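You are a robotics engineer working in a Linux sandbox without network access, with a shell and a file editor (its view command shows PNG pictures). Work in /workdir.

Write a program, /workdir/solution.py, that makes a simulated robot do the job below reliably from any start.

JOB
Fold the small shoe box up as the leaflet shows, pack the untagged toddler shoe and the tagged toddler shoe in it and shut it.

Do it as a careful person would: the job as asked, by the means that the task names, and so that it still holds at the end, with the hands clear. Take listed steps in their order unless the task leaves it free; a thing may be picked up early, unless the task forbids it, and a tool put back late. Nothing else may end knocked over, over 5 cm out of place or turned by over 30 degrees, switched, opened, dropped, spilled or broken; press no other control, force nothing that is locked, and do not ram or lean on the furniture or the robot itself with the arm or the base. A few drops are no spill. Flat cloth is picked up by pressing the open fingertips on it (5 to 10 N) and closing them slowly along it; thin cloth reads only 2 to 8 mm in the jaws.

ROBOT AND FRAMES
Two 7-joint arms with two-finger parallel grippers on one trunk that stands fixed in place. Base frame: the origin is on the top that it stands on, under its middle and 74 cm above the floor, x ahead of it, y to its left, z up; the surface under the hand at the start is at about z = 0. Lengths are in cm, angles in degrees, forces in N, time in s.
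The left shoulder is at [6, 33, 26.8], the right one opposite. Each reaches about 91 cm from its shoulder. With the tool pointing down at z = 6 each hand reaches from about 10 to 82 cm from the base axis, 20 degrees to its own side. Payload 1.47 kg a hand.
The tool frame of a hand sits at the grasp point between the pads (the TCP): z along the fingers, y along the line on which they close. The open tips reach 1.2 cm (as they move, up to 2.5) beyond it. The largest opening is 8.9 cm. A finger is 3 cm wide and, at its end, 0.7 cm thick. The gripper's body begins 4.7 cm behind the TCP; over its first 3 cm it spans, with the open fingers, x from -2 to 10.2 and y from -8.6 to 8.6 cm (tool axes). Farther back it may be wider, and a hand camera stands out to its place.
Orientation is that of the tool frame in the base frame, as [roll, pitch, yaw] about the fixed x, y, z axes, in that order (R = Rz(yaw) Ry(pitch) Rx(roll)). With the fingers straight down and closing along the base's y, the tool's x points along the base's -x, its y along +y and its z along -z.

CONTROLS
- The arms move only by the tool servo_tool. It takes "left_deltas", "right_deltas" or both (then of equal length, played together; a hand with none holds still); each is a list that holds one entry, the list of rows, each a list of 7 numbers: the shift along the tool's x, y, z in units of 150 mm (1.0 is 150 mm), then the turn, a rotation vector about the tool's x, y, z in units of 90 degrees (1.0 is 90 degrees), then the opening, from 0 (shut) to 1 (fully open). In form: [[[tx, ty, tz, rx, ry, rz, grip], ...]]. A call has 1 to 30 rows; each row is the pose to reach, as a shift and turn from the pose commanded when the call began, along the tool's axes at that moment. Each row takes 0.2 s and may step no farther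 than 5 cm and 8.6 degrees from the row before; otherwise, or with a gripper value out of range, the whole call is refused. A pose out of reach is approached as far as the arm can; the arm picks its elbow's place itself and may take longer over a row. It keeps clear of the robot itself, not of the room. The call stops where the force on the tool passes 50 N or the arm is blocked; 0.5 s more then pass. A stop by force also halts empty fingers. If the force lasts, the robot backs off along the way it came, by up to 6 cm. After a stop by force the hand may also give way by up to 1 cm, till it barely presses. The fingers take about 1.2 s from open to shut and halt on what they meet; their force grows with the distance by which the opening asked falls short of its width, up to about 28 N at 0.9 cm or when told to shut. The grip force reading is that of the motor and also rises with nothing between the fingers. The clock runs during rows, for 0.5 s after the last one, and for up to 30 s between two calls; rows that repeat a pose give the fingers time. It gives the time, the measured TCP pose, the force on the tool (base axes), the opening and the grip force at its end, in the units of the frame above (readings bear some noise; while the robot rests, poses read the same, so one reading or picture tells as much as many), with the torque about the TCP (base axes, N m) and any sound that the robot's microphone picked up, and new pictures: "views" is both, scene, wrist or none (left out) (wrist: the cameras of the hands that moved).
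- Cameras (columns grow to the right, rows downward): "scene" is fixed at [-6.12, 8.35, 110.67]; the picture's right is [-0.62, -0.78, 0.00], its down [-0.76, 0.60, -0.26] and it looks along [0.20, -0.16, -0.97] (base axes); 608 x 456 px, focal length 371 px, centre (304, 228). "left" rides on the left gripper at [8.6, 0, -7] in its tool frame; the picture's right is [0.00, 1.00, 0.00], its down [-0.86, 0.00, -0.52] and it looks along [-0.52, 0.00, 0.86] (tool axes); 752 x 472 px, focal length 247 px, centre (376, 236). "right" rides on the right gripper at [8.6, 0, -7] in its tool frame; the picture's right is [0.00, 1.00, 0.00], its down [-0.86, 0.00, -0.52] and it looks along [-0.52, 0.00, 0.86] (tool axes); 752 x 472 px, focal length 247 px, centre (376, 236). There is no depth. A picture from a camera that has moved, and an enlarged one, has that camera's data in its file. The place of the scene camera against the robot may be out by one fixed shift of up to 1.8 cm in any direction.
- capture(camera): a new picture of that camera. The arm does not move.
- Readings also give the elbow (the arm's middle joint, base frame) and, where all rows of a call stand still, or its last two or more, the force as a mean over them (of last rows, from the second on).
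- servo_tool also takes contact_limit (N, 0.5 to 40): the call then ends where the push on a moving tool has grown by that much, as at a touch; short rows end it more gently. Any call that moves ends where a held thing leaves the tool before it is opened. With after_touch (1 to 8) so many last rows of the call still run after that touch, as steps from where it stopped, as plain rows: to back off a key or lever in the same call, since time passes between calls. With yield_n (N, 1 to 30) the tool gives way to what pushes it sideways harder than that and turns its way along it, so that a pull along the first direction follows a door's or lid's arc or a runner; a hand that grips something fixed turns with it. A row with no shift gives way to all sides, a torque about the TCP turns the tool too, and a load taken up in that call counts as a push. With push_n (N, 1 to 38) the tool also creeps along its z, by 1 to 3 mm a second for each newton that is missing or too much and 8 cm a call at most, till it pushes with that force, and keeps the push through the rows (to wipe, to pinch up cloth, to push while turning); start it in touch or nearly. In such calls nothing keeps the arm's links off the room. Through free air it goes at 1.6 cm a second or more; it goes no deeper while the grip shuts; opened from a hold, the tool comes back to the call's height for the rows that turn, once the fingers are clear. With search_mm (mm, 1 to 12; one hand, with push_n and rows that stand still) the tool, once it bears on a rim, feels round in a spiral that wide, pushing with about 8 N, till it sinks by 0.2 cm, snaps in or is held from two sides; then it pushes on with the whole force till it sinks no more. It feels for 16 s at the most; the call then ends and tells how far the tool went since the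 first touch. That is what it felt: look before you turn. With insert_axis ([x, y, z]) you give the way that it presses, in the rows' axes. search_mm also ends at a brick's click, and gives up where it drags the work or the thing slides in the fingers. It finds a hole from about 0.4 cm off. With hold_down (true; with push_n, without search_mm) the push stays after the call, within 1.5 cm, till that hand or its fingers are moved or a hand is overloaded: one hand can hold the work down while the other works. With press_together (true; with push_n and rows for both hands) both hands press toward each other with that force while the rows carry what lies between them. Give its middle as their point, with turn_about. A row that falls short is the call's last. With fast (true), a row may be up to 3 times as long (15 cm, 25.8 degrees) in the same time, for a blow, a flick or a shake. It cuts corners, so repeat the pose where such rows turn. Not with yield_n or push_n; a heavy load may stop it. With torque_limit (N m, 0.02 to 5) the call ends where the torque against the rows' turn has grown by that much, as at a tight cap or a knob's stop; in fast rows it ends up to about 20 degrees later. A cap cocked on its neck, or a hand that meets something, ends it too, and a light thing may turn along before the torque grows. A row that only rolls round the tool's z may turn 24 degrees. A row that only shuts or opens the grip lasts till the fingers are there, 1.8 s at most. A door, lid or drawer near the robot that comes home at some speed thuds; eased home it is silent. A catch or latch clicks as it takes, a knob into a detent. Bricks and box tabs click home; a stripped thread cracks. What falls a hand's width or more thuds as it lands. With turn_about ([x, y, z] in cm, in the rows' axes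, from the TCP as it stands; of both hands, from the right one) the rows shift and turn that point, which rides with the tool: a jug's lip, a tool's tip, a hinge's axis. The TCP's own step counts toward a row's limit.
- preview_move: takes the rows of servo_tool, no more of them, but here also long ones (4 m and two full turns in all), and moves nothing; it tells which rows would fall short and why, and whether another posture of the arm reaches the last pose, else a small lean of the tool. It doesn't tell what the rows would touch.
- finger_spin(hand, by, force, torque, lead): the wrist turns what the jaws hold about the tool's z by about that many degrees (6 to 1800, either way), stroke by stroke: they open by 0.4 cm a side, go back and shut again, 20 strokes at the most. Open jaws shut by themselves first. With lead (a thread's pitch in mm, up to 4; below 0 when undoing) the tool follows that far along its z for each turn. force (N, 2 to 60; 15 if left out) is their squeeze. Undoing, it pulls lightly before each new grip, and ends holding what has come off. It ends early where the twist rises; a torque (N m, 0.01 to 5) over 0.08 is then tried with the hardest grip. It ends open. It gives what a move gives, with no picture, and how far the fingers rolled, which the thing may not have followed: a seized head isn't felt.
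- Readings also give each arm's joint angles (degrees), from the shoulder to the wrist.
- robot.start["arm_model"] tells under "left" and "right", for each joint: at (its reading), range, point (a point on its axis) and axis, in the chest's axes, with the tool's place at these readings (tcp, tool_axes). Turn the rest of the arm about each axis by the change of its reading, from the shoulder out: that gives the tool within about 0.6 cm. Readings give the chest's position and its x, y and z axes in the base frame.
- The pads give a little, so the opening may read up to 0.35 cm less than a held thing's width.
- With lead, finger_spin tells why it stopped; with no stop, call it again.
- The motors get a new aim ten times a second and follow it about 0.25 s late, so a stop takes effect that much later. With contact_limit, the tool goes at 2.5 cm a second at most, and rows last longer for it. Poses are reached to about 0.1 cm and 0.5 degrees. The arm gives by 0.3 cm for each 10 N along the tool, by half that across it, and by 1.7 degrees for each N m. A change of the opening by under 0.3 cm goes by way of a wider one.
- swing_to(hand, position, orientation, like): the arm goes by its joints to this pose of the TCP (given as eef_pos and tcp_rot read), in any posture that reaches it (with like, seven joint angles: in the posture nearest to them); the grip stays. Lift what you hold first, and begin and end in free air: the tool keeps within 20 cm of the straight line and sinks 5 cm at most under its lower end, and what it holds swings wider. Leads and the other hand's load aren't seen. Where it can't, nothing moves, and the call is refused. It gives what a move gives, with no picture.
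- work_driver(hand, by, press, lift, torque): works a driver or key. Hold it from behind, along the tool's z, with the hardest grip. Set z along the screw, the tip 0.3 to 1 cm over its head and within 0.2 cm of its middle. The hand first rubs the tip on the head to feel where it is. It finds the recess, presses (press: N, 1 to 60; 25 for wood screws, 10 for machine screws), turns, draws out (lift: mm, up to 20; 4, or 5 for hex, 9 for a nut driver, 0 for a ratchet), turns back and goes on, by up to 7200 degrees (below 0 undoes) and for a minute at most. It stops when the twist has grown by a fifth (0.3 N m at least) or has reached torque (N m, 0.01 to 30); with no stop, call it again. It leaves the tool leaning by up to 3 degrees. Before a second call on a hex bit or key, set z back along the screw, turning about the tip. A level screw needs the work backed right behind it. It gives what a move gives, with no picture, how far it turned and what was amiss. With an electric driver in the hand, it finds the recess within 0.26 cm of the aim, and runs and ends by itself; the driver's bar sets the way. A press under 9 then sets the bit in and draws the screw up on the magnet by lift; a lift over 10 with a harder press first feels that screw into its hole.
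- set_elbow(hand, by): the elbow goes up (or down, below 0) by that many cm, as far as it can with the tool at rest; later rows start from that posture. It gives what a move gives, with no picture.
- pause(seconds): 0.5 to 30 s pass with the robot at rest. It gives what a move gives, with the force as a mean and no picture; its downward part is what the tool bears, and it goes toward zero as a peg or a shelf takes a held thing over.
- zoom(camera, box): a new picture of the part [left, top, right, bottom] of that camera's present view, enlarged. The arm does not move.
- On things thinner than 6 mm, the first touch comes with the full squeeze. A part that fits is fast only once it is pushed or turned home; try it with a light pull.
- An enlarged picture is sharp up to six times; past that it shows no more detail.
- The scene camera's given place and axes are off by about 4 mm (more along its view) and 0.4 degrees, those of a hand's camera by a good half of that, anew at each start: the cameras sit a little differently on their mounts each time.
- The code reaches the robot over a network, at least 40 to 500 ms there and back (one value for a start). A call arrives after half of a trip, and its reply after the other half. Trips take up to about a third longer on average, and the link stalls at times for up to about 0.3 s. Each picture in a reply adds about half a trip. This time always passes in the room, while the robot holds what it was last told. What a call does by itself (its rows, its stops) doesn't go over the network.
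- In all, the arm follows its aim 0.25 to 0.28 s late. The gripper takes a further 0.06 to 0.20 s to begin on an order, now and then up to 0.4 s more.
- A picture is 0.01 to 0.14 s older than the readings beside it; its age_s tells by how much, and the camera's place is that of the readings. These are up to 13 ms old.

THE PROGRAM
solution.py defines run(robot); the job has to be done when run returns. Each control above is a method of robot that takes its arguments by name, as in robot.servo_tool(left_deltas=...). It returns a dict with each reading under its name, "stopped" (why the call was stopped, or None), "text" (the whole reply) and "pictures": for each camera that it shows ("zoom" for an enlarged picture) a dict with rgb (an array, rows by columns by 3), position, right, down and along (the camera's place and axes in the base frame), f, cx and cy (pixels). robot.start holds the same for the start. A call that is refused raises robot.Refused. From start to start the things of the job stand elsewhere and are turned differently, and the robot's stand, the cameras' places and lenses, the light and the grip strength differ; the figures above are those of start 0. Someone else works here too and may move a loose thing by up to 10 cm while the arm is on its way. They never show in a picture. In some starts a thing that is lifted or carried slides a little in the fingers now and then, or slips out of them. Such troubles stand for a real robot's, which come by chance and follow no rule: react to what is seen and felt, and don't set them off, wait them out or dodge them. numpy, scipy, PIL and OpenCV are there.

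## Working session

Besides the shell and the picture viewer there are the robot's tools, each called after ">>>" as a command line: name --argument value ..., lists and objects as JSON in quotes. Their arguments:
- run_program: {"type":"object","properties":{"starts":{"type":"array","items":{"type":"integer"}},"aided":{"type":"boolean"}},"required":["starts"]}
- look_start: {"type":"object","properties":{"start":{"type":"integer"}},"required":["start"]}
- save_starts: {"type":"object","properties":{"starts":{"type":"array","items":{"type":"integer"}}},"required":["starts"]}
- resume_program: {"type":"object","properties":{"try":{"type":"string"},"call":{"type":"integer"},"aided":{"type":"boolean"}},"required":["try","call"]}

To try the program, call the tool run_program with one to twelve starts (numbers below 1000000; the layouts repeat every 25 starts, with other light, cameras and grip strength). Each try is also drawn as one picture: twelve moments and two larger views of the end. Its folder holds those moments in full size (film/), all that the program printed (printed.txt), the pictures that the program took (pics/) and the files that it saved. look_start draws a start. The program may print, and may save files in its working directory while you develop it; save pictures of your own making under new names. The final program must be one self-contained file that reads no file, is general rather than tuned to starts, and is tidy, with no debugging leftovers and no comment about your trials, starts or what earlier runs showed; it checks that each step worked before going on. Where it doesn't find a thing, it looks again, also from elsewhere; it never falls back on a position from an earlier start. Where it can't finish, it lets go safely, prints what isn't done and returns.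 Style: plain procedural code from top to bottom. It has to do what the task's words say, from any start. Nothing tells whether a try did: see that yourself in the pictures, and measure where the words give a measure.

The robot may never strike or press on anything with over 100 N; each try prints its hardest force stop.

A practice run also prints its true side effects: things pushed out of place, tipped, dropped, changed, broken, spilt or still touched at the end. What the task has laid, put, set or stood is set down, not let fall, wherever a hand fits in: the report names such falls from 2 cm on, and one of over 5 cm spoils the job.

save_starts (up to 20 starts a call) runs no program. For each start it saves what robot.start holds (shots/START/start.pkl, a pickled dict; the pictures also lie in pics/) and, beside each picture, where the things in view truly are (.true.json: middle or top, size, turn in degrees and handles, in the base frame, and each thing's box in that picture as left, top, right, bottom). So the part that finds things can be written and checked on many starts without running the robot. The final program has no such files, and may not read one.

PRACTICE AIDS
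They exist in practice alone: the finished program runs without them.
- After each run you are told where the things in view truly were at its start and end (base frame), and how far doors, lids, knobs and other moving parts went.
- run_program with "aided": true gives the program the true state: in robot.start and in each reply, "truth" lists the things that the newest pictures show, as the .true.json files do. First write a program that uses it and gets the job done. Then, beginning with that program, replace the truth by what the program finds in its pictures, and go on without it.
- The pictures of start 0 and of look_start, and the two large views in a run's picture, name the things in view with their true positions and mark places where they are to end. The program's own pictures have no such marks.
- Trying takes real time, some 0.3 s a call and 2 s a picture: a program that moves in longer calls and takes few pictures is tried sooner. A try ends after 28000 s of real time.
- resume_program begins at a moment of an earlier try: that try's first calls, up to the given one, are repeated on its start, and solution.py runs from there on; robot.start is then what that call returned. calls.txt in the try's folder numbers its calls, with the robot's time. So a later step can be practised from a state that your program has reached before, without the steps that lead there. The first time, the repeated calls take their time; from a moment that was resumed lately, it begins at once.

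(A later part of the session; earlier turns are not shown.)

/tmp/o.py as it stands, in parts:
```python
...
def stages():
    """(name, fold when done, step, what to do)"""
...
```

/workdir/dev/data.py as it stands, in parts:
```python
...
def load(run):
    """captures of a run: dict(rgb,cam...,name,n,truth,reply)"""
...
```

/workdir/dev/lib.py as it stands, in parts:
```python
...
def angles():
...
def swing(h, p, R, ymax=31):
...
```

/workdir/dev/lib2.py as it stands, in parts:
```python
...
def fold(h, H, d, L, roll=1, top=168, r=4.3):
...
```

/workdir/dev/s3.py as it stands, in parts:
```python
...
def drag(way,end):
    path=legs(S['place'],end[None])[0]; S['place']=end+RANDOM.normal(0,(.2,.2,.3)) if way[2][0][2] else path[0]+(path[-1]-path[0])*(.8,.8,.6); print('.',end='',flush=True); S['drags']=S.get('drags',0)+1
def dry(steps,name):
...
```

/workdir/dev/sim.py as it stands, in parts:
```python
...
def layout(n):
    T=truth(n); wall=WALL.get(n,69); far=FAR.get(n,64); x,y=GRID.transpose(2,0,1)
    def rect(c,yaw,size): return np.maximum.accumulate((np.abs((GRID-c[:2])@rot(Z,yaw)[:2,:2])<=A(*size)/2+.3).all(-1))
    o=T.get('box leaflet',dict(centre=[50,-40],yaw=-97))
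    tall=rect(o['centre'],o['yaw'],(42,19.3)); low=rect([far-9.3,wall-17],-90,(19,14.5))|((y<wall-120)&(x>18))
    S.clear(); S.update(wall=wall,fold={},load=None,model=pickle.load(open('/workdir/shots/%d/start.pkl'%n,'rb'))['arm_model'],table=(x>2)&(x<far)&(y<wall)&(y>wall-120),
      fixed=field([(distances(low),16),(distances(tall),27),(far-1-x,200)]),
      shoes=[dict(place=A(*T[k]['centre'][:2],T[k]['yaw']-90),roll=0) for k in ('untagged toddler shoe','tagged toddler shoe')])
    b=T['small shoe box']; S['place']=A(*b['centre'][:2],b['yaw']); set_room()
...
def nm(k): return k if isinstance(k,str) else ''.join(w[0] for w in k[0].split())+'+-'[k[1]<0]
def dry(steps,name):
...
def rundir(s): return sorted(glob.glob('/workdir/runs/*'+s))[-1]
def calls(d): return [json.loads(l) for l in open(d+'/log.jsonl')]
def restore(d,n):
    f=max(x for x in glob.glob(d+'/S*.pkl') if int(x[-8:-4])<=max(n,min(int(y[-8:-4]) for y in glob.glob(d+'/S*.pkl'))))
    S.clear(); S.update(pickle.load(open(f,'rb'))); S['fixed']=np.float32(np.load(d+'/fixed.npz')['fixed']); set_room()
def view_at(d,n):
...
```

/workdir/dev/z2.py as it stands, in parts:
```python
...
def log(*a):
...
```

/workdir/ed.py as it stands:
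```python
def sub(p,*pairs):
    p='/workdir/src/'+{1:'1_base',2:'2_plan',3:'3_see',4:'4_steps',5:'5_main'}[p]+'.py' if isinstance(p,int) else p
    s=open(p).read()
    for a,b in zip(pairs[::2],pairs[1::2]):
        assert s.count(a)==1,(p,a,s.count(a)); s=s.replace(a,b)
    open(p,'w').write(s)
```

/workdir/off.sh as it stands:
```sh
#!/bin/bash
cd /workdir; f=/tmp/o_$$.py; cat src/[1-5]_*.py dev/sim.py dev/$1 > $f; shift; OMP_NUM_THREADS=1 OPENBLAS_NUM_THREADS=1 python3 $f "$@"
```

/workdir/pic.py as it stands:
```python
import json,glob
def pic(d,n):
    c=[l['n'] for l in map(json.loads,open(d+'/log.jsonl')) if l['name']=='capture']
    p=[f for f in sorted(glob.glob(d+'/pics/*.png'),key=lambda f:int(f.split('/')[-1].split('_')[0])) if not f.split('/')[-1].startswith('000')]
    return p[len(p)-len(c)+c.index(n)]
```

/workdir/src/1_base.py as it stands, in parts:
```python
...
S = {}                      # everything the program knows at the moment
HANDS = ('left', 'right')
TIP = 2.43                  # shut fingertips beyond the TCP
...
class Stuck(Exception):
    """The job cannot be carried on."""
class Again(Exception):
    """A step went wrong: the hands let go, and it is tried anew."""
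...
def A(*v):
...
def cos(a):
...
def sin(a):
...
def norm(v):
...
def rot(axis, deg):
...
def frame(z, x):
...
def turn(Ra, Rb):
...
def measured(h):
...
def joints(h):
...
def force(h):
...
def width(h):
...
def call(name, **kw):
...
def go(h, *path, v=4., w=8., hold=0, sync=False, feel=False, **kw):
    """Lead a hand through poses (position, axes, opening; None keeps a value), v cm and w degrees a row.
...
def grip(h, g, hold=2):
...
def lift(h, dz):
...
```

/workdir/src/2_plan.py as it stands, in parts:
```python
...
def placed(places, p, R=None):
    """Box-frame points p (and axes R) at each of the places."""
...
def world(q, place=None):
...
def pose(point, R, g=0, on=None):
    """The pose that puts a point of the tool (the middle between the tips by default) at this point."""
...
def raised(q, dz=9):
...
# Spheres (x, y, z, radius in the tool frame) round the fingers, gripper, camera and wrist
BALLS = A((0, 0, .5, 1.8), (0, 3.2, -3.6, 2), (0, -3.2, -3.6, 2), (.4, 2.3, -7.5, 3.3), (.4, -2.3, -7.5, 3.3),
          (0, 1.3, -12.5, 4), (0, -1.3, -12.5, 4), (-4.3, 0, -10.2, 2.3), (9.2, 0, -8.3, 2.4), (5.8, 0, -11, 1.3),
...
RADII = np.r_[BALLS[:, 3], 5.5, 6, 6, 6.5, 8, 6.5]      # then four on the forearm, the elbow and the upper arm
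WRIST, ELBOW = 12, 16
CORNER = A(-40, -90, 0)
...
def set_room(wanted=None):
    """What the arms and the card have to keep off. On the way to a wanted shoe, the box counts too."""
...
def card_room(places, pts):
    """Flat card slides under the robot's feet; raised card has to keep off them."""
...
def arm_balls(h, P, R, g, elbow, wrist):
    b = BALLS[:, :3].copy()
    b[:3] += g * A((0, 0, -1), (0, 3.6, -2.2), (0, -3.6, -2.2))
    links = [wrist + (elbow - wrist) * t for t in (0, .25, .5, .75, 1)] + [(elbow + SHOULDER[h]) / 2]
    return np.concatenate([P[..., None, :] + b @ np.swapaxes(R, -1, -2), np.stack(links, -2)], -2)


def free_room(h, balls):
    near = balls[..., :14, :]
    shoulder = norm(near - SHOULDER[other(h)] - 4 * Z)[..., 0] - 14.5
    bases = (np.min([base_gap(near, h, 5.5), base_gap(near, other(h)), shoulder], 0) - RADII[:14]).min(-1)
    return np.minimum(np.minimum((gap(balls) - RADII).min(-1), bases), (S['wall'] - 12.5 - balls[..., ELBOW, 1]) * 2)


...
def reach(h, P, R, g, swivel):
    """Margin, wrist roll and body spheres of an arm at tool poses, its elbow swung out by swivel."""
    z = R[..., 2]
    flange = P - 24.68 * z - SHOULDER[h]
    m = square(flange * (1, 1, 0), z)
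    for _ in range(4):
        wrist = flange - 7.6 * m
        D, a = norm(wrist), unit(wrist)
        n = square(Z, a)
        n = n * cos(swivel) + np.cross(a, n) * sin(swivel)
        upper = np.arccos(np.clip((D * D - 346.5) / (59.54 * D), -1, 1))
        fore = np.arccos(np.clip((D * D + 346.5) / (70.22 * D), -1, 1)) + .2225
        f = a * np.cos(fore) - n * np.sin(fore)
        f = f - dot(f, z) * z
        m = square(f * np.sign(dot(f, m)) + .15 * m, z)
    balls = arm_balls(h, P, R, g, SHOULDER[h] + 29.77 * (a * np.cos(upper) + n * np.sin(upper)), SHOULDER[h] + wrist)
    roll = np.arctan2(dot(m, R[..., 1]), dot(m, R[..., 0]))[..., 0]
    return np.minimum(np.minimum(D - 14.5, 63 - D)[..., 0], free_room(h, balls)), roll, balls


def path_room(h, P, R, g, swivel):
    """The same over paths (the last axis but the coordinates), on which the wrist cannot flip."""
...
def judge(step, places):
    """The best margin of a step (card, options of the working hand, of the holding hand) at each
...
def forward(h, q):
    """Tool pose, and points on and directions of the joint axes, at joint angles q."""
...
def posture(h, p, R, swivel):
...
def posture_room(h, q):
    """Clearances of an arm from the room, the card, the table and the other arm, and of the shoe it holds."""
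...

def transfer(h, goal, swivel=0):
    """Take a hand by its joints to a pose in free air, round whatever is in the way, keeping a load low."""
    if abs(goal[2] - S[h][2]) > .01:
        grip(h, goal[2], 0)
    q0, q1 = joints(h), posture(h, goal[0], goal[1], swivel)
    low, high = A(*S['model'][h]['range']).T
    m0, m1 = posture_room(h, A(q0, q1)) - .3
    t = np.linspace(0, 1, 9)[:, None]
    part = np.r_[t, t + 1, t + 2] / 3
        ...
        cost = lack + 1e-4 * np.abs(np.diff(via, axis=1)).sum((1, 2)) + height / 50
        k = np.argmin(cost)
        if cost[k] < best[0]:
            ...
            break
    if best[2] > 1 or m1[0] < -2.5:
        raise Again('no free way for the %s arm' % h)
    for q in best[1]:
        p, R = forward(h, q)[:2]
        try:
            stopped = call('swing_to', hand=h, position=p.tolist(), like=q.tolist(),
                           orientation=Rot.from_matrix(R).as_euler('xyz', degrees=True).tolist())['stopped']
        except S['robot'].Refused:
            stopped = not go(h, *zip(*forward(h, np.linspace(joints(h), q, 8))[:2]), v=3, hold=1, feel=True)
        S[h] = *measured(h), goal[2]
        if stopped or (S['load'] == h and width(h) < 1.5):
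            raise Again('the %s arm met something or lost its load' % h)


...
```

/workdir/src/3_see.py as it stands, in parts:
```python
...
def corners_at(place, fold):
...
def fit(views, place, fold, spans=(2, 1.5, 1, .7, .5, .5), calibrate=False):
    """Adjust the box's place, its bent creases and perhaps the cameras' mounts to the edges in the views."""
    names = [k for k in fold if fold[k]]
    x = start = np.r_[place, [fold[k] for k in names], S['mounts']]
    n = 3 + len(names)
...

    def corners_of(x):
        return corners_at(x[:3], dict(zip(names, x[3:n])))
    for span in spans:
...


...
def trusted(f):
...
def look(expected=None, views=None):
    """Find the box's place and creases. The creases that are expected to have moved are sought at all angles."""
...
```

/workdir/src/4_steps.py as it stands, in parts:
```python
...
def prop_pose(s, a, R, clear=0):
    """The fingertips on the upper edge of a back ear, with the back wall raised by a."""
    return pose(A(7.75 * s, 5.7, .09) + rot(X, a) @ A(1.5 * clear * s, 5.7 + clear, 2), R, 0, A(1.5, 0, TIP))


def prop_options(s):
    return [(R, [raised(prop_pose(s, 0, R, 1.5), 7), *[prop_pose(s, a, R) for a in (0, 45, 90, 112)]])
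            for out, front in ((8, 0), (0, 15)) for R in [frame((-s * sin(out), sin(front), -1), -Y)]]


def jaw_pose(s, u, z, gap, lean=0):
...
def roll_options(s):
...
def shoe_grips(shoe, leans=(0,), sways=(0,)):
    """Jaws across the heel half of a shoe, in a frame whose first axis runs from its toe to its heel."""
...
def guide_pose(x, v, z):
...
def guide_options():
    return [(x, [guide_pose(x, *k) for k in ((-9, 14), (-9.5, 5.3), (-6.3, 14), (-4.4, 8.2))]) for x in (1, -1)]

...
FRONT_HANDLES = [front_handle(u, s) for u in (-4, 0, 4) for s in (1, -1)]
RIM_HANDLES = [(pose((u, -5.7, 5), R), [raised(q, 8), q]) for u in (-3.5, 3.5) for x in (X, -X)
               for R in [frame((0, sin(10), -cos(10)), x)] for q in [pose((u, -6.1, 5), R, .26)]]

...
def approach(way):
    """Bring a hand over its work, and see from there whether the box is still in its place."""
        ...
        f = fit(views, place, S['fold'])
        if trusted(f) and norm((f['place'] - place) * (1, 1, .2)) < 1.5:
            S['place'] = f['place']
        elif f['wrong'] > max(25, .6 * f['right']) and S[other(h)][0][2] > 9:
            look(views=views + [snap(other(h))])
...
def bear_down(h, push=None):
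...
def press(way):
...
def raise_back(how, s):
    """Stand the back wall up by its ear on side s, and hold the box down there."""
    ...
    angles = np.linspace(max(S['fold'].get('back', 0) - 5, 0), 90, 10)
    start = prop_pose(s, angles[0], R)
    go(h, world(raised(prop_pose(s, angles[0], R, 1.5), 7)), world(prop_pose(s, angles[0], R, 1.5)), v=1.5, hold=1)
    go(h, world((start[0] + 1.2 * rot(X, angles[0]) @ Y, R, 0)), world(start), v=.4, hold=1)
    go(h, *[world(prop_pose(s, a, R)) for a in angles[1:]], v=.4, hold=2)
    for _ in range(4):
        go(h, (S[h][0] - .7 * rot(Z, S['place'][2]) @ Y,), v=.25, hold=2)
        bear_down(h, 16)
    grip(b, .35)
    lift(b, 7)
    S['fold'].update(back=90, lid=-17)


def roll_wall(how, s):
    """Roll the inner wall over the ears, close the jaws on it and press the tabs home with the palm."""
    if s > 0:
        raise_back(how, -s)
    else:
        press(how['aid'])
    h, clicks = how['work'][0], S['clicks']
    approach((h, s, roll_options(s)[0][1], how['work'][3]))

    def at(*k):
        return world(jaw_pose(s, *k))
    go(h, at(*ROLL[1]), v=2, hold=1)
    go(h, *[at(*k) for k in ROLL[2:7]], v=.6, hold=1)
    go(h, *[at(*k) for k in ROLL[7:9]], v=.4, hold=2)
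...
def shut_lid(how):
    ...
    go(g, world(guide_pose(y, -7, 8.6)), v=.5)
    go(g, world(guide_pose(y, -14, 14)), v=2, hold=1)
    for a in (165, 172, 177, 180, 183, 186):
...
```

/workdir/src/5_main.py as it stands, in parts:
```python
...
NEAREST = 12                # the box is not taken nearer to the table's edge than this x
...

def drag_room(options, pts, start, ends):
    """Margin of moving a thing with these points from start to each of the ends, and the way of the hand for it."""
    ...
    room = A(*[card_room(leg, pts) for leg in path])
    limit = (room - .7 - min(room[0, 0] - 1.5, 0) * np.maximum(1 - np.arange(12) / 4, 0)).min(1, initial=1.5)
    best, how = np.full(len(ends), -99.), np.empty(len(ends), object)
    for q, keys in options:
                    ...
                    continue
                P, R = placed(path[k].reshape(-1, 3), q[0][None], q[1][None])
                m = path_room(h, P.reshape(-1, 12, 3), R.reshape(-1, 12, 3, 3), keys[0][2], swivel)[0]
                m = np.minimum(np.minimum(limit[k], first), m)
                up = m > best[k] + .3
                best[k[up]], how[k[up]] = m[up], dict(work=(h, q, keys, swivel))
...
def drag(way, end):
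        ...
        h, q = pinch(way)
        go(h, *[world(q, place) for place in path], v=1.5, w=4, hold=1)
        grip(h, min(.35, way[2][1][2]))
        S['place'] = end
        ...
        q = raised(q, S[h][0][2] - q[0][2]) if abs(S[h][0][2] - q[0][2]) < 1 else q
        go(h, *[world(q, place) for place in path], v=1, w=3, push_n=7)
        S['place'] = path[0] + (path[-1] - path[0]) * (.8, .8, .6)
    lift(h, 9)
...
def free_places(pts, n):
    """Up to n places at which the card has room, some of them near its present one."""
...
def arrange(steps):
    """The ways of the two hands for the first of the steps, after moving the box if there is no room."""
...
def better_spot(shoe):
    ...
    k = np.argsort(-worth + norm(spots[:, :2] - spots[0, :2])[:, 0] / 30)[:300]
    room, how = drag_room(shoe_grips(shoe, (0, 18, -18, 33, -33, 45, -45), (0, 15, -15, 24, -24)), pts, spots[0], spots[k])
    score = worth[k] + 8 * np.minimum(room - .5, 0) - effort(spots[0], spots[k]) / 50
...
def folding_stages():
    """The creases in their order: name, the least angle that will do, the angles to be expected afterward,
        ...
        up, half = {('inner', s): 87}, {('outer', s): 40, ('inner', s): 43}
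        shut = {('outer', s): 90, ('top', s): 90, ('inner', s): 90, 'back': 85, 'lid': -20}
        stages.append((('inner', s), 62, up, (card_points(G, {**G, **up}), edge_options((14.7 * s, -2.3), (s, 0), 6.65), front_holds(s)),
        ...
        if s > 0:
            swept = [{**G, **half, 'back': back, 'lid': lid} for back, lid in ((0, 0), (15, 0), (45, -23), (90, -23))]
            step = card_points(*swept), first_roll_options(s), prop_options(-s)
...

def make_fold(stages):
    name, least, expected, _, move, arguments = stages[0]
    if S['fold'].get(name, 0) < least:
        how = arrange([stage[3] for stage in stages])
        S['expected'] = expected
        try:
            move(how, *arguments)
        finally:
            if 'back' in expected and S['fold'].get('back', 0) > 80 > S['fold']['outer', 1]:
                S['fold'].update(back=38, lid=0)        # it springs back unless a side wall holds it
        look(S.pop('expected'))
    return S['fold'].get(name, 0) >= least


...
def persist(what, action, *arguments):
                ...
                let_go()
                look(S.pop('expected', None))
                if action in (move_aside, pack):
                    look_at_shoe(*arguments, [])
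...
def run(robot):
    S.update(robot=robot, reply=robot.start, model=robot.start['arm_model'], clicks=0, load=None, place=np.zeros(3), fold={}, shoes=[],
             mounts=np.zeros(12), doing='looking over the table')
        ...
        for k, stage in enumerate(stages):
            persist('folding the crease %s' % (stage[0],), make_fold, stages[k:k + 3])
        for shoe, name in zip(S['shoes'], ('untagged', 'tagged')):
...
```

```bash
cd /workdir && cat > an4.py <<'E'
import glob,sys,re,numpy as np
np.set_printoptions(precision=2,suppress=True)
V=lambda s: np.array(re.sub(r'[^-\d.,]','',s).split(','),float)
H=[];G=[]
for d in sorted(sum([glob.glob('/workdir/runs/%s*'%r) for r in sys.argv[1:]],[])):
    front=False;pend=None
    for w in map(str.split,open(d+'/log.txt')):
        if w[2]=='hover' and w[5].startswith('err'):
            dl,e,dd=V(w[4]),V(w[5]),float(w[8][1:]); n=lambda v:np.linalg.norm(v*(1,1,.15))
            if n(dl)<1.5 and dd<.35 and int(w[7][1:])<.3*int(w[6][1:]): H.append((dd,n(e-dl),n(e),n(e-dl/2)))
        if w[2]=='drag' and w[4].endswith(',2.6'): pend=(P,V(w[4]),V(w[6]))
        if w[2]=='look':
            P=V(w[3])
            if pend:
                p0,q,p1=pend; pend=None
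                f=lambda p:complex(*p[:2])+complex(*q[:2])*np.exp(1j*np.radians(p[2]))
                wr=lambda a:(a+180)%360-180
                G.append((tuple(q[:2]),abs(f(p1)-f(p0)),(f(P)-f(p0))/(f(p1)-f(p0)),wr(p1[2]-p0[2]),wr(P[2]-p0[2]),d[-2:]))
H=np.array(H)
for a,b in ((0,.07),(.07,.1),(.1,.15),(.15,.2),(.2,.35)):
    k=(H[:,0]>=a)&(H[:,0]<b); print(a,k.sum(),'before/after/half rms',np.sqrt((H[k,1:]**2).mean(0)),'max',H[k,1:].max(0))
for s in sorted(set(g[0] for g in G)):
    print(np.array(s),' '.join('%.0f:%.1f/%.0f>%.0f'%(g[1],g[2].real,g[3],g[4]) for g in G if g[0]==s)[:420])
E
python3 an4.py 060
cat > dev/s7.py <<'E'
d=rundir('060_start0'); restore(d,16); c=calls(d); S['reply']=[x['r'] for x in c if x['n']==16][0]
for h in HANDS: S[h]=*measured(h),1
print(S['model']['left']['range'])
shoe=S['shoes'][0]; set_room(shoe)
for h in HANDS:
  for q,keys in shoe_grips(shoe,(0,18,-18,33,-33,45,-45),(0,15,-15,24,-24)):
    for sw in (0,-30,30):
        P,R=placed(shoe['place'][None],A(*[k[0] for k in keys]),A(*[k[1] for k in keys]))
        m=path_room(h,P,R,.8,sw)[0][0]
        if m>0:
            o=[]
            for k in (0,1):
                j=posture(h,P[0,k],R[0,k],sw); p,Q=forward(h,j)[:2]
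                o+=[j.round().astype(int),'e%.1f'%(norm(p-P[0,k])[0]+np.degrees(np.linalg.norm(turn(Q,R[0,k])))/5),'%.1f'%posture_room(h,j[None])[0,0]]
            print(h[0],q[1][:,2].round(1),sw,'%.1f'%m,*o)
E
./off.sh s7.py | cut -c1-170
```

```text
0 63 before/after/half rms [0.16 0.15 0.14] max [0.41 0.36 0.36]
0.07 268 before/after/half rms [0.16 0.15 0.13] max [0.84 0.32 0.42]
0.1 96 before/after/half rms [0.23 0.2  0.17] max [0.81 0.43 0.5 ]
0.15 40 before/after/half rms [0.21 0.16 0.15] max [0.48 0.29 0.29]
0.2 31 before/after/half rms [0.21 0.19 0.13] max [0.64 0.4  0.32]
[ 0. 17.] 17:0.7/45>19 28:0.7/92>42 9:0.7/49>11 4:0.7/39>5 1:0.6/29>1 2:0.6/34>2 1:0.4/30>0 2:0.5/33>2 1:0.5/27>0 1:0.7/23>1 7:0.6/20>3 2:0.7/18>2 1:0.5/20>1 3:0.7/16>3 2:0.6/15>1 3:0.7/10>1 26:0.7/91>39 10:0.7/60>12 5:0.7/16>2 7:0.7/49>8 2:0.5/35>2 6:0.7/9>1 1:0.3/11>0 6:0.7/34>7 3:0.7/10>1 3:0.6/27>3 1:0.6/19>1 3:0.8/1>-0 6:0.6/23>4 2:0.7/23>2 2:0.6/21>2 3:0.7/3>0 26:0.7/84>41 1:0.6/17>1 9:0.7/47>10 3:0.6/32>3 4:0.7/36>4 1:0
[ 0. 25.] 31:0.7/83>39 38:0.7/99>47 33:0.8/99>56
[11.  0.] 19:0.8/45>23Traceback (most recent call last):
  File "/tmp/o_3094.py", line 1632, in <module>
    for h in HANDS: S[h]=*measured(h),1
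                          ~~~~~~~~^^^
  File "/tmp/o_3094.py", line 94, in measured
    return A(*r[h + '_eef_pos']), Rot.from_euler('xyz', r[h + '_tcp_rot'], degrees=True).as_matrix()
              ~^^^^^^^^^^^^^^^^
KeyError: 'left_eef_pos'
```

```bash
cd /workdir && sed -i "s/if x\['n'\]==16\]\[0\]/if x['n']<=16 and 'left_eef_pos' in x['r']][-1]/" dev/s7.py && ./off.sh s7.py | cut -c1-170; python3 lg.py 060_start0 27 31 left j | cut -c1-140
```

```text
[[-175.0, 175.0], [-116.0, 118.0], [-175.0, 175.0], [-3.0, 181.0], [-175.0, 175.0], [-95.0, 178.0], [-175.0, 175.0]]
l [ 0.7 -0.2 -0.7] -30 1.7 [ 164  -40  -43  157  -30  105 -158] e0.0 2.6 [ 174  -11  -62  164  -31   69 -162] e0.5 2.6
l [ 0.7 -0.2 -0.7] -30 1.4 [164 -40 -43 157 -30 105  22] e0.0 3.6 [174 -11 -62 164 -31  69  18] e0.5 2.1
l [ 0.7 -0.3 -0.6] -30 0.7 [ 170  -39  -44  158  -32  106 -147] e0.0 1.5 [ 174   -6  -55  165  -29   68 -154] e0.3 1.5
l [ 0.7 -0.3 -0.6] -30 1.4 [170 -39 -44 158 -32 106  33] e0.0 4.6 [174  -6 -55 165 -29  68  26] e0.3 2.1
27 39.8 sw  [32.01 29.98 39.95] [-180 0 0] F[-0.4 0.0 0.6] w7.1 [6, -39, 0, 122, 0, 97, 6] [-8.33, 34.72, 52.82] 
29 43.7 sw  [32.01 29.98 39.95] [-180 0 0] F[0.4 -0.3 -0.1] w7.1 [6, -39, 0, 122, 0, 97, 6] [-8.33, 34.72, 52.82] 
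30 45.7 se l16 [32.06 30.1 39.96] [-180 0 0] F[0.9 -0.1 0.5] w7.1 [12, -39, -3, 122, -2, 97, 9] [-7.91, 36.07, 52.73] stopped in row 1 (le
```

```bash
cd /workdir && grep -h REFUSED runs/0{57,60}_*/log.txt | cut -d' ' -f3- | sort | uniq -c; python3 - <<'E'
from ed import sub
sub(2,'''BALLS = A((0, 0, .5, 1.8), (0, 3.2, -3.6, 2),''','''BALLS = A((0, 0, .5, 1.8), (0, 0, .5, 1.8), (0, 0, .5, 1.8), (0, 3.2, -3.6, 2),''',
"WRIST, ELBOW = 12, 16","WRIST, ELBOW = 14, 18",
"    b[:3] += g * A((0, 0, -1), (0, 3.6, -2.2), (0, -3.6, -2.2))","    b[:5] += g * A((0, 0, -1), (0, 4.2, -1), (0, -4.2, -1), (0, 3.6, -2.2), (0, -3.6, -2.2))",
"    near = balls[..., :14, :]","    near = balls[..., :WRIST + 2, :]",
"- RADII[:14]).min(-1)","- RADII[:WRIST + 2]).min(-1)",
"    return np.minimum(np.minimum(D - 14.5, 63 - D)[..., 0], free_room(h, balls)), roll, balls",
"    return np.minimum(np.min([D - 14.5, 63 - D, wrist[..., :1] + D / 2], 0)[..., 0], free_room(h, balls)), roll, balls",
'''    for q in best[1]:
        p, R = forward(h, q)[:2]
        try:
            stopped = call('swing_to', hand=h, position=p.tolist(), like=q.tolist(),
                           orientation=Rot.from_matrix(R).as_euler('xyz', degrees=True).tolist())['stopped']
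        except S['robot'].Refused:
            stopped = not go(h, *zip(*forward(h, np.linspace(joints(h), q, 8))[:2]), v=3, hold=1, feel=True)
        S[h] = *measured(h), goal[2]
        if stopped or (S['load'] == h and width(h) < 1.5):
            raise Again('the %s arm met something or lost its load' % h)
''','''    for q in best[1]:
        swing(h, q)
''',
'''def transfer(h, goal, swivel=0):''','''def swing(h, q):
    """Take an arm to joint angles, in shorter steps where the robot refuses the long one."""
    p, R = forward(h, q)[:2]
    try:
        stopped = call('swing_to', hand=h, position=p.tolist(), like=q.tolist(),
                       orientation=Rot.from_matrix(R).as_euler('xyz', degrees=True).tolist())['stopped']
    except S['robot'].Refused as refusal:
        if np.abs(q - joints(h)).max() < 25:
            raise Again(str(refusal))
        swing(h, (q + joints(h)) / 2)
        return swing(h, q)
    S[h] = *measured(h), S[h][2]
    if stopped or (S['load'] == h and width(h) < 1.5):
        raise Again('the %s arm met something or lost its load' % h)


def transfer(h, goal, swivel=0):''')
sub(3,"    names = [k for k in fold if fold[k]]\n","    names = [k for k in fold if fold[k] and k not in S['locked']]\n",
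"        return corners_at(x[:3], dict(zip(names, x[3:n])))","        return corners_at(x[:3], {**fold, **dict(zip(names, x[3:n]))})")
sub(4,'''    """The fingertips on the upper edge of a back ear, with the back wall raised by a."""
    return pose(A(7.75 * s, 5.7, .09) + rot(X, a) @ A(1.5 * clear * s, 5.7 + clear, 2), R, 0, A(1.5, 0, TIP))


def prop_options(s):
    return [(R, [raised(prop_pose(s, 0, R, 1.5), 7), *[prop_pose(s, a, R) for a in (0, 45, 90, 112)]])
            for out, front in ((8, 0), (0, 15)) for R in [frame((-s * sin(out), sin(front), -1), -Y)]]
''','''    """The fingertips on the upper edge of a back ear, with the back wall raised by a."""
    return pose(A(7.75 * s, 5.7, .09) + rot(X, a) @ A(2 * clear * s, 5.7 + clear, 2), R, 0, A(-.5, .7 * s, TIP))


def prop_options(s):
    """The hand leans out far enough for the wing and the tuck flap to pass it."""
    R = frame((-s * sin(22), 0, -cos(22)), s * X)
    return [(R, [raised(prop_pose(s, 0, R, 1.2), 7), *[prop_pose(s, a, R) for a in (0, 45, 90, 102)]])]
''',
'''    start = prop_pose(s, angles[0], R)
    go(h, world(raised(prop_pose(s, angles[0], R, 1.5), 7)), world(prop_pose(s, angles[0], R, 1.5)), v=1.5, hold=1)
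    go(h, world((start[0] + 1.2 * rot(X, angles[0]) @ Y, R, 0)), world(start), v=.4, hold=1)
    go(h, *[world(prop_pose(s, a, R)) for a in angles[1:]], v=.4, hold=2)
    for _ in range(4):
        go(h, (S[h][0] - .7 * rot(Z, S['place'][2]) @ Y,), v=.25, hold=2)
        bear_down(h, 16)
''','''    start, beside = prop_pose(s, angles[0], R), prop_pose(s, angles[0], R, 1.2)
    go(h, world(raised(beside, 7)), world(beside), v=1.5, hold=1)
    go(h, world((start[0] + 1.1 * rot(X, angles[0]) @ Y, R, 0)), world(start), v=.4, hold=1)
    go(h, *[world(prop_pose(s, a, R)) for a in angles[1:]], v=.4, hold=2)
    for push in (10, 16):
        go(h, (S[h][0] - .6 * rot(Z, S['place'][2]) @ Y,), v=.25, hold=2)
        if force(h)[2] > 1.5:
            bear_down(h, push)
        if force(h)[2] < push - 6 or measured(h)[0][2] < prop_pose(s, 90, R)[0][2] - .4:
            raise Again('the finger slid off the back ear')
''',
'''RIM_HANDLES = [(pose((u, -5.7, 5), R), [raised(q, 8), q]) for u in (-3.5, 3.5) for x in (X, -X)
               for R in [frame((0, sin(10), -cos(10)), x)] for q in [pose((u, -6.1, 5), R, .26)]]''',
'''RIM_HANDLES = [(pose((u, -5.7, 5), R), [raised(q, 8), q]) for z in ((0, .18, -1), (0, 0, -1), (.3, 0, -1), (-.3, 0, -1))
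               for u in (-3.5, 3.5) for x in (X, -X) for R in [frame(z, x)] for q in [pose((u, -6.1, 5), R, .26)]]''',
"[guide_pose(x, *k) for k in ((-9, 14), (-9.5, 5.3), (-6.3, 14), (-4.4, 8.2))]","[guide_pose(x, *k) for k in ((-9, 14), (-10, 5.3), (-12, 11), (-11, 16), (-4.4, 8.2))]",
"    go(g, world(guide_pose(y, -14, 14)), v=2, hold=1)","    go(g, world(guide_pose(y, -12, 11)), world(guide_pose(y, -11.5, 14)), v=2, hold=1)",
'''        if trusted(f) and norm((f['place'] - place) * (1, 1, .2)) < 1.5:
            S['place'] = f['place']
''','''        shift = norm((f['place'] - place) * (1, 1, .2))[0]
        if trusted(f) and shift < 1.5:
            S['place'] = place + (f['place'] - place) * (.55 if shift < .4 + 2 * f['doubt'] else 1)
''')
sub(5,'''def drag_room(options, pts, start, ends):''','''def towing(q, path, flat):
    """The poses of the hand along ways of the thing that it moves. A flat blank lags behind the finger's turn."""
    P, R = placed(path.reshape(-1, 3), q[0][None], q[1][None])
    return P.reshape(path.shape), rot(Z, (path - path[..., :1, :])[..., 2] * .5 * flat) @ R.reshape(*path.shape, 3)


def drag_room(options, pts, start, ends):''',
"    limit = (room - .7 - min(room[0, 0] - 1.5, 0) * np.maximum(1 - np.arange(12) / 4, 0)).min(1, initial=1.5)\n",
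"    limit = (room - 1.3 - min(room[0, 0] - 2, 0) * np.maximum(1 - np.arange(12) / 4, 0)).min(1, initial=1.5)\n",
'''                P, R = placed(path[k].reshape(-1, 3), q[0][None], q[1][None])
                m = path_room(h, P.reshape(-1, 12, 3), R.reshape(-1, 12, 3, 3), keys[0][2], swivel)[0]
                m = np.minimum(np.minimum(limit[k], first), m)
''','''                P, R = towing(q, path[k], not keys[0][2])
                m = np.minimum(np.minimum(limit[k], first), path_room(h, P, R, keys[0][2], swivel)[0])
                if not keys[0][2]:      # it turns only while it slides
                    m = np.minimum(m, 2 + (1.6 * norm(P[:, -1] - P[:, 0])[:, 0] - np.abs(path[k, -1, 2] - start[2])) / 8)
''',
"        go(h, *[world(q, place) for place in path], v=1.5, w=4, hold=1)\n","        go(h, *[world(q, place) for place in path], v=1.5, w=4, hold=1, contact_limit=8)\n",
'''        go(h, *[world(q, place) for place in path], v=1, w=3, push_n=7)
        S['place'] = path[0] + (path[-1] - path[0]) * (.8, .8, .6)''','''        go(h, *zip(*towing(q, path, True)), v=1, w=3, push_n=7)
        S['place'] = path[0] + (path[-1] - path[0]) * .7''',
"(0, 15, -15, 24, -24)","(0, 15, -15, 25, -25, 34, -34)",
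'''def make_fold(stages):
    name, least, expected, _, move, arguments = stages[0]
    if S['fold'].get(name, 0) < least:
        how = arrange([stage[3] for stage in stages])
        S['expected'] = expected
        try:
            move(how, *arguments)
        finally:
            if 'back' in expected and S['fold'].get('back', 0) > 80 > S['fold']['outer', 1]:
                S['fold'].update(back=38, lid=0)        # it springs back unless a side wall holds it
        look(S.pop('expected'))
    return S['fold'].get(name, 0) >= least
''','''def make_fold(stages, goal):
    """Make a crease, after mending the front ears and inner walls that have sprung open. True if it holds."""
    for k, (name, least, expected, _, move, arguments) in enumerate(stages[:goal + 1]):
        mend = name[0] in ('front ear', 'inner') and S['fold'].get(('outer', name[1]), 0) < 22
        if S['fold'].get(name, 0) < (least if k == goal else (least - 8) * mend):
            how = arrange([stage[3] for stage in stages[k:k + 3]])
            S['expected'] = expected
            move(how, *arguments)
            look(S.pop('expected'))
            if S['fold'][name] < least:
                return False
    if move is roll_wall:
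        if S['fold']['back'] < 60:
            raise Stuck('the side wall has missed the back ear')
        S['locked'] |= {(part, name[1]): 90 for part in ('outer', 'top', 'inner', 'front ear', 'back ear')}
        S['fold'] |= S['locked']
    return True
''',
"                look(S.pop('expected', None))\n","                ears = {k: a for k, a in S['fold'].items() if k[0] == 'front ear' and k not in S['locked']}\n                look(ears | S.pop('expected', {}))\n",
"make_fold, stages[k:k + 3])","make_fold, stages, k)",
"fold={}, shoes=[],","fold={}, locked={}, shoes=[],")
sub(4,'''    grip(b, .35)
    lift(b, 7)
    S['fold'].update(back=90, lid=-17)
''','''    grip(b, .35)
    lift(b, 7)
''','''    go(h, *[world(prop_pose(s, a, R)) for a in angles[1:]], v=.4, hold=2)
''','''    S['fold']['back'] = 37          # where it springs back to, unless a side wall comes to hold it
    go(h, *[world(prop_pose(s, a, R)) for a in angles[1:]], v=.4, hold=2)
''','''    if s > 0:
        raise_back(how, -s)
    else:
        press(how['aid'])
    h, clicks = how['work'][0], S['clicks']
    approach((h, s, roll_options(s)[0][1], how['work'][3]))
''','''    if s > 0:
        raise_back(how, -s)
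    else:
        press(how['aid'])
    h, clicks, loose = how['work'][0], S['clicks'], S['fold']['back']
    S['fold']['back'] = 89
    try:
        approach((h, s, roll_options(s)[0][1], how['work'][3]))
    finally:
        S['fold']['back'] = loose
''')
sub(5,"'back': 85, 'lid': -20}","'back': 85, 'lid': -2}","((0, 0), (15, 0), (45, -23), (90, -23))","((0, 0), (15, 0), (45, 0), (90, 0))")
sub('dev/sim.py',"fold={},load=None","fold={},locked={},load=None","S.update(pickle.load(open(f,'rb')));","S.update(locked={}); S.update(pickle.load(open(f,'rb')));")
sub('dev/s3.py',"(.8,.8,.6)",".7")
E
./off.sh s7.py | cut -c1-170 | tail -n +2 | head -8; ( ./off.sh s3.py 1 0 2 3 4 8 10 ) & ( ./off.sh s3.py 1 5 6 7 11 1 ) > /tmp/b.txt ; wait; cat /tmp/b.txt
```

```text
     11 REFUSED swing_to it found no way there; nothing moved
l [ 0.7 -0.2 -0.7] -30 1.7 [ 164  -40  -43  157  -30  105 -158] e0.0 2.6 [ 174  -11  -62  164  -31   69 -162] e0.5 2.6
l [ 0.7 -0.2 -0.7] -30 1.4 [164 -40 -43 157 -30 105  22] e0.0 3.5 [174 -11 -62 164 -31  69  18] e0.5 2.1
l [ 0.7 -0.3 -0.6] -30 0.7 [ 170  -39  -44  158  -32  106 -147] e0.0 1.5 [ 174   -6  -55  165  -29   68 -154] e0.3 1.5
l [ 0.7 -0.3 -0.6] -30 0.8 [170 -39 -44 158 -32 106  33] e0.0 3.5 [174  -6 -55 165 -29  68  26] e0.3 2.1
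L 0L 5Traceback (most recent call last):
  File "/tmp/o_3146.py", line 1678, in <module>
    for shoe in S['shoes']: aside(shoe)
                            ~~~~~^^^^^^
  File "/tmp/o_3146.py", line 1663, in aside
    set_room(shoe); r=better_spot(shoe); set_room()
                      ~~~~~~~~~~~^^^^^^
  File "/tmp/o_3146.py", line 1416, in better_spot
    room, how = drag_room(shoe_grips(shoe, (0, 18, -18, 33, -33, 45, -45), (0, 15, -15, 25, -25, 34, -34)), pts, spots[0], spots[k])
                ~~~~~~~~~^^^^^^^^^^^^^^^^^^^^^^^^^^^^^^^^^^^^^^^^^^^^^^^^^^^^^^^^^^^^^^^^^^^^^^^^^^^^^^^^^^^^^^^^^^^^^^^^^^^^^^^^^^^
  File "/tmp/o_3146.py", line 1254, in drag_room
    P, R = towing(q, path[k], not keys[0][2])
           ~~~~~~^^^^^^^^^^^^^^^^^^^^^^^^^^^^
  File "/tmp/o_3146.py", line 1238, in towing
    return P.reshape(path.shape), rot(Z, (path - path[..., :1, :])[..., 2] * .5 * flat) @ R.reshape(*path.shape, 3)
                                  ~~~^^^^^^^^^^^^^^^^^^^^^^^^^^^^^^^^^^^^^^^^^^^^^^^^^^
  File "/tmp/o_3146.py", line 68, in rot
    return Rot.from_rotvec(np.radians(deg)[..., None] * unit(axis)).as_matrix()
           ~~~~~~~~~~~~~~~^^^^^^^^^^^^^^^^^^^^^^^^^^^^^^^^^^^^^^^^^
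  File "scipy/spatial/transform/_rotation.pyx", line 1280, in scipy.spatial.transform._rotation.Rotation.from_rotvec
ValueError: Expected `rot_vec` to have shape (3,) or (N, 3), got (276, 12, 3)
Traceback (most recent call last):
  File "/tmp/o_3145.py", line 1678, in <module>
    for shoe in S['shoes']: aside(shoe)
                            ~~~~~^^^^^^
  File "/tmp/o_3145.py", line 1663, in aside
    set_room(shoe); r=better_spot(shoe); set_room()
                      ~~~~~~~~~~~^^^^^^
  File "/tmp/o_3145.py", line 1416, in better_spot
    room, how = drag_room(shoe_grips(shoe, (0, 18, -18, 33, -33, 45, -45), (0, 15, -15, 25, -25, 34, -34)), pts, spots[0], spots[k])
                ~~~~~~~~~^^^^^^^^^^^^^^^^^^^^^^^^^^^^^^^^^^^^^^^^^^^^^^^^^^^^^^^^^^^^^^^^^^^^^^^^^^^^^^^^^^^^^^^^^^^^^^^^^^^^^^^^^^^
  File "/tmp/o_3145.py", line 1254, in drag_room
    P, R = towing(q, path[k], not keys[0][2])
           ~~~~~~^^^^^^^^^^^^^^^^^^^^^^^^^^^^
  File "/tmp/o_3145.py", line 1238, in towing
    return P.reshape(path.shape), rot(Z, (path - path[..., :1, :])[..., 2] * .5 * flat) @ R.reshape(*path.shape, 3)
                                  ~~~^^^^^^^^^^^^^^^^^^^^^^^^^^^^^^^^^^^^^^^^^^^^^^^^^^
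  File "/tmp/o_3145.py", line 68, in rot
    return Rot.from_rotvec(np.radians(deg)[..., None] * unit(axis)).as_matrix()
           ~~~~~~~~~~~~~~~^^^^^^^^^^^^^^^^^^^^^^^^^^^^^^^^^^^^^^^^^
  File "scipy/spatial/transform/_rotation.pyx", line 1280, in scipy.spatial.transform._rotation.Rotation.from_rotvec
ValueError: Expected `rot_vec` to have shape (3,) or (N, 3), got (179, 12, 3)
```

```bash
cd /workdir && python3 - <<'E'
from ed import sub
sub(5,'''    return P.reshape(path.shape), rot(Z, (path - path[..., :1, :])[..., 2] * .5 * flat) @ R.reshape(*path.shape, 3)''',
'''    R = rot(Z, (path - path[..., :1, :])[..., 2].ravel() * .5 * flat) @ R[:, 0]
    return P.reshape(path.shape), R.reshape(*path.shape, 3)''')
sub(2,"wrist[..., :1] + D / 2]","wrist[..., :1] + D / 4]")
sub('dev/s7.py',"(0,15,-15,24,-24)","(0,15,-15,25,-25,34,-34)")
E
./off.sh s7.py | cut -c1-170 | tail -n +2 | head -8; ( ./off.sh s3.py 1 0 2 3 4 8 10 ) & ( ./off.sh s3.py 1 5 6 7 11 1 ) > /tmp/b.txt ; wait; cat /tmp/b.txt
```

```text
l [ 0.   0.6 -0.8] 30 2.1 [ 17 -44  36 157  22  97  82] e0.0 2.9 [ -3 -33  67 165  38  73  76] e0.0 3.7
l [ 0.   0.6 -0.8] 30 2.1 [ 17 -44  36 157  22  97 -98] e0.0 2.9 [  -3  -33   67  165   38   73 -104] e0.0 3.7
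l [-0.3  0.5 -0.8] 30 2.2 [  1 -47  34 160  28 102  68] e0.0 2.6 [-19 -33  66 168  45  77  58] e0.0 2.6
l [-0.3  0.5 -0.8] 30 2.2 [   1  -47   34  160   28  102 -112] e0.0 2.6 [ -19  -33   66  168   45   77 -122] e0.0 2.6
l [-0.5  0.5 -0.7] 30 1.1 [-17 -45  36 162  32 106  55] e0.0 1.4 [-43 -31  75 167  49  82  44] e0.0 1.4
l [-0.5  0.5 -0.7] 30 1.1 [ -17  -45   36  162   32  106 -125] e0.0 1.4 [ -43  -31   75  167   49   82 -136] e0.0 1.4
l [-0.7  0.4 -0.6] 0 0.9 [  9 -32   0 165  24  97  65] e0.0 0.5 [ 13  -3   0 168  30  66  53] e0.0 0.5
l [-0.7  0.4 -0.6] 30 0.2 [-33 -42  42 163  35 109  45] e0.0 0.5 [-69 -30  91 165  51  85  33] e0.0 0.5
L 0 {l 8,19>30,35 L34} {r 21,-38>27,-40 L15}... front. fe+.. fe- be+ be-. tuck w+ w-. i+ o+.. o+ i- o- o- pack pack. shut | drags 11 64s
L 2 {l 17,43>19,63 L33}.... front. fe+ fe-. be+ be-. tuck. w+ w-.. i+ o+.. o+:0.1@35,26,-107 i- o-. o- pack pack. shut | drags 14 77s
L 3 {l 29,31>29,61 L0}... front. fe+ fe- be+. be-. tuck. w+... w-.. i+ o+. o+ i- o-. o- pack pack. shut | drags 15 80s
L 4 {l 26,32>19,59 L15} {r 19,-21>24,-19 L33}.... front. fe+ fe- be+. be- tuck w+.. w-. i+ o+ o+ i- o-. o- pack pack. shut | drags 11 52s
L 8 {l 18,14>34,38 L33} {r 21,-38>21,-52 L35}.. front. fe+ fe- be+ be-. tuck w+ w-. i+ o+. o+ i- o-. o- pack pack shut | drags 7 49s
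L 10 {l 35,31>35,47 L0} {r 19,-31>27,-37 L37}. front. fe+ fe- be+ be-. tuck w+. w-. i+ o+. o+ i- o-. o- pack pack. shut | drags 8 51s
maxrss MB 229
L 5 {l 16,46>11,61 L45}... front. fe+ fe-. be+ be-. tuck. w+....... w-.. i+ o+... o+:-99.0@41,31,42 | drags 19 181s
L 6 {l 10,53>10,64 L18} {r 16,-16>19,-10 L33}.. front. fe+ fe-. be+ be-. tuck w+:-0.6@34,18,15.. w-. i+ o+. o+ i- o-. o- pack pack. shut | drags 11 61s
L 7 {l 21,40>19,56 L18} {r 19,-25>26,-22 L23}. front. fe+ fe- be+. be- tuck w+. w-. i+ o+. o+ i- o-. o- pack pack. shut | drags 8 50s
L 11 {l 17,48>10,59 L18}.. front. fe+ fe-. be+ be-. tuck w+.. w-. i+ o+. o+ i- o-. o- pack pack. shut | drags 11 57s
L 1 {l 25,33>36,49 L25} {r 25,-43>23,-48 L18} front. fe+ fe-. be+ be- tuck. w+ w-. i+ o+ o+ i- o-. o- pack pack. shut | drags 6 38s
maxrss MB 228
```

```bash
cd /workdir && cat > dev/s8.py <<'E'
for n in map(int,sys.argv[1:]):
    layout(n); S['shoes'][0]['place']=A(12,62,0); set_room(); st=folding_stages()
    for s in st[:10]: S['fold'].update(s[2])
    for k in (6,10):
        step=st[k][3]
        P=np.stack(np.meshgrid(np.arange(12,52,2.),np.arange(-6,52,2.),np.arange(-180,180,7.5)),-1).reshape(-1,3)
        P=P[np.concatenate([card_room(p,step[0][::2]) for p in np.array_split(P,30)])>-1]
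        m=np.concatenate([judge(step,p)[0] for p in np.array_split(P,6)])
        out=[]
        for lo in range(-180,180,30):
            j=np.flatnonzero((P[:,2]>=lo)&(P[:,2]<lo+30))
            if len(j) and m[j].max()>-.8: b=j[np.argmax(m[j])]; out.append('%s:%.1f(%d)'%(P[b].astype(int),m[b],(m[j]>.3).sum()))
        print(n,nm(st[k][0]),len(P),*out)
E
(./off.sh s8.py 5 2) & (./off.sh s8.py 6 3 > /tmp/b.txt); wait; cat /tmp/b.txt
```

```text
5 w+ 3210 [  26   32 -172]:1.7(7) [  22   44 -135]:1.1(17) [  20   32 -120]:1.0(11) [ 18  34 -90]:-0.4(0) [34 20 -7]:-0.6(0) [36 18  7]:0.7(4) [38 18 37]:1.0(11) [40 26 60]:-0.3(0) [ 24  26 165]:0.5(1)
5 o+ 2836 [28 22 97]:1.2(6) [ 28  40 142]:0.6(1) [ 28  38 150]:-0.0(0)
2 w+ 5367 [  28   32 -172]:2.7(64) [  28   38 -150]:3.0(139) [  18   26 -120]:2.0(97) [ 20  32 -90]:1.3(11) [ 22  20 -45]:0.2(0) [18  0 -7]:1.6(10) [20  0  0]:2.0(44) [42 26 52]:2.1(68) [44 26 60]:2.0(10) [ 50  32 112]:1.0(2) [ 44  44 120]:-0.7(0) [ 28  24 165]:1.3(16)
2 o+ 5389 [  36   26 -112]:0.8(2) [ 26  22 -90]:-0.6(0) [34 18 52]:0.2(0) [34 18 60]:1.2(5) [ 28  20 105]:3.0(42) [ 32  34 127]:2.2(30) [ 28  38 150]:0.9(1)
6 w+ 4710 [  28   36 -157]:3.0(79) [  30   36 -150]:2.7(93) [  22   34 -120]:1.3(53) [ 20  32 -90]:1.0(5) [ 20  20 -52]:-0.1(0) [32 14 -7]:-0.0(0) [36 12 22]:1.5(28) [36 14 30]:1.9(31) [44 28 67]:2.0(22) [50 30 90]:2.9(16) [ 26  28 172]:1.2(9)
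6 o+ 4728 [  32   22 -105]:1.1(7) [ 24  20 -90]:-0.0(0) [34 16 67]:0.2(0) [ 26  24 105]:1.0(3) [ 30  36 135]:2.1(28) [ 30  36 150]:1.5(2)
3 w+ 4161 [  28   34 -165]:2.9(65) [  28   32 -142]:1.9(75) [  22   32 -120]:1.3(76) [ 22  30 -90]:1.2(12) [ 20  20 -52]:1.0(3) [32 14 -7]:-0.0(0) [34 10 22]:1.7(41) [36 14 30]:1.9(31) [42 26 60]:1.3(8) [48 26 90]:2.0(5) [ 30  28 172]:1.7(19)
3 o+ 4142 [  32   20 -105]:1.2(5) [ 24  20 -90]:-0.0(0) [34 16 67]:0.2(0) [ 28  24 105]:1.8(11) [ 30  36 135]:2.3(32) [ 30  36 150]:1.7(5)
```

```bash
cd /workdir && python3 - <<'E'
from ed import sub
sub(5,'''    places = np.r_[S['place'][None], free_places(step[0], 1500)]
    m = judge(step, places)[0]
    for _ in range(2):
        more = (places[np.argsort(-m)[:60], None] + RANDOM.normal(0, (1.5, 1.5, 8), (4, 3))).reshape(-1, 3)
        more = more[more[:, 0] > NEAREST]
        places, m = np.r_[places, more], np.r_[m, judge(step, more)[0]]
''','''    places, m = S['place'][None], judge(step, S['place'][None])[0]
    for k in range(18):
        more = places[np.argsort(-m)[:60], None] + RANDOM.normal(0, (1.5, 1.5, 6), (min(len(m), 60), 4, 3))
        more = more[more[..., 0] > NEAREST] if k % 3 else free_places(step[0], 1500)
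        places, m = np.r_[places, more], np.r_[m, judge(step, more)[0]]
        if k % 3 == 2 and (m > .9).sum() > 25 - 1.5 * k:
            break
''')
E
cat > dev/s9.py <<'E'
def drag(way,end):
    S['place']=end+RANDOM.normal(0,(.2,.2,.3)); print(' [%s %d,%d,%d]'%(way[0][0],*S['place'].round()),end='',flush=True)
_route=route
def route(*a):
    t=time.time(); r=_route(*a); print(' R%.1f/%d(%.0fs)'%(r[0],len(r[1]),time.time()-t),end=''); return r
for seed in map(int,sys.argv[1:]):
  RANDOM=np.random.default_rng(seed)
  for k,P in ((10,A(41,31,42)),(6,A(30,25,-100))):
    layout(5); S['shoes'][0]['place']=A(12,62,0); set_room(); st=folding_stages()
    for s in st[:k]: S['fold'].update(s[2])
    S['place']=P; dry([x[3] for x in st[k:k+3]],nm(st[k][0])); print()
E
(./off.sh s9.py 1 2 3) & (./off.sh s9.py 4 5 6 > /tmp/b.txt); wait; cat /tmp/b.txt
```

```text
 R-98.5/0(13s) R-98.5/0(11s) R-8.2/2(11s) [l 23,24,-33] R-98.5/0(10s) R-98.5/0(12s) R-98.5/0(14s) R-9.5/2(11s) [r 30,30,-94] R-8.2/2(10s) [r 23,25,-39] o+:-99.0
 R-0.3/4(15s) [r 14,16,-39] [r 14,19,-61] [r 30,36,12] [l 38,21,44] w+:0.6
 R-98.5/0(15s) R-98.5/0(11s) R-98.5/0(11s) R-98.5/0(11s) R-98.5/0(11s) R-98.5/0(12s) R-98.5/0(10s) R-98.5/0(10s) o+:-99.0
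 R0.1/3(17s) [r 14,18,-45] [r 26,35,4] [l 37,24,41] R0.7/2(5s) [l 23,26,-4] [l 38,24,48] w+:0.7
 R-98.5/0(12s) R-7.2/3(13s) [l 21,22,-22] [r 29,28,-76] R-7.3/1(14s) R-98.5/0(13s) R-98.5/0(12s) R-6.9/1(9s) R-6.9/1(9s) R-7.2/1(11s) o+:-99.0
 R0.1/4(10s) [r 17,21,-50] [r 13,18,-62] [r 24,30,18] [l 36,21,40] R0.0/1(10s) w+:0.0
 R-98.5/0(11s) R-98.5/0(16s) R-7.4/3(13s) [l 20,21,-16] [r 29,28,-77] R-9.9/1(15s) R-9.9/1(14s) R-10.3/1(14s) R-8.2/3(10s) [r 20,16,-18] [r 23,26,-39] R-98.5/0(10s) o+:-99.0
 R0.1/4(11s) [r 14,18,-46] [r 12,15,-50] [r 23,31,-9] [r 38,24,44] w+:0.5
 R-98.5/0(11s) R-98.5/0(14s) R-98.5/0(11s) R-98.5/0(10s) R-98.5/0(9s) R-9.0/3(9s) [l 20,21,-19] [r 27,29,-74] R-10.3/1(15s) R-10.1/1(14s) o+:-99.0
 R0.1/5(14s) [r 13,15,-34] [r 13,17,-47] [r 29,35,12] [r 28,23,-8] [r 36,19,7] R-1.4/1(7s) w+:0.2
 R-98.5/0(9s) R-7.0/3(9s) [l 19,20,-28] [r 29,29,-69] R-7.1/1(13s) R-7.2/1(16s) R-7.2/1(10s) R-7.2/1(11s) R-7.1/1(12s) R-7.0/1(11s) o+:-99.0
 R0.0/4(8s) [r 15,19,-46] [r 13,15,-58] [r 24,33,7] [l 37,22,43] w+:0.5
```

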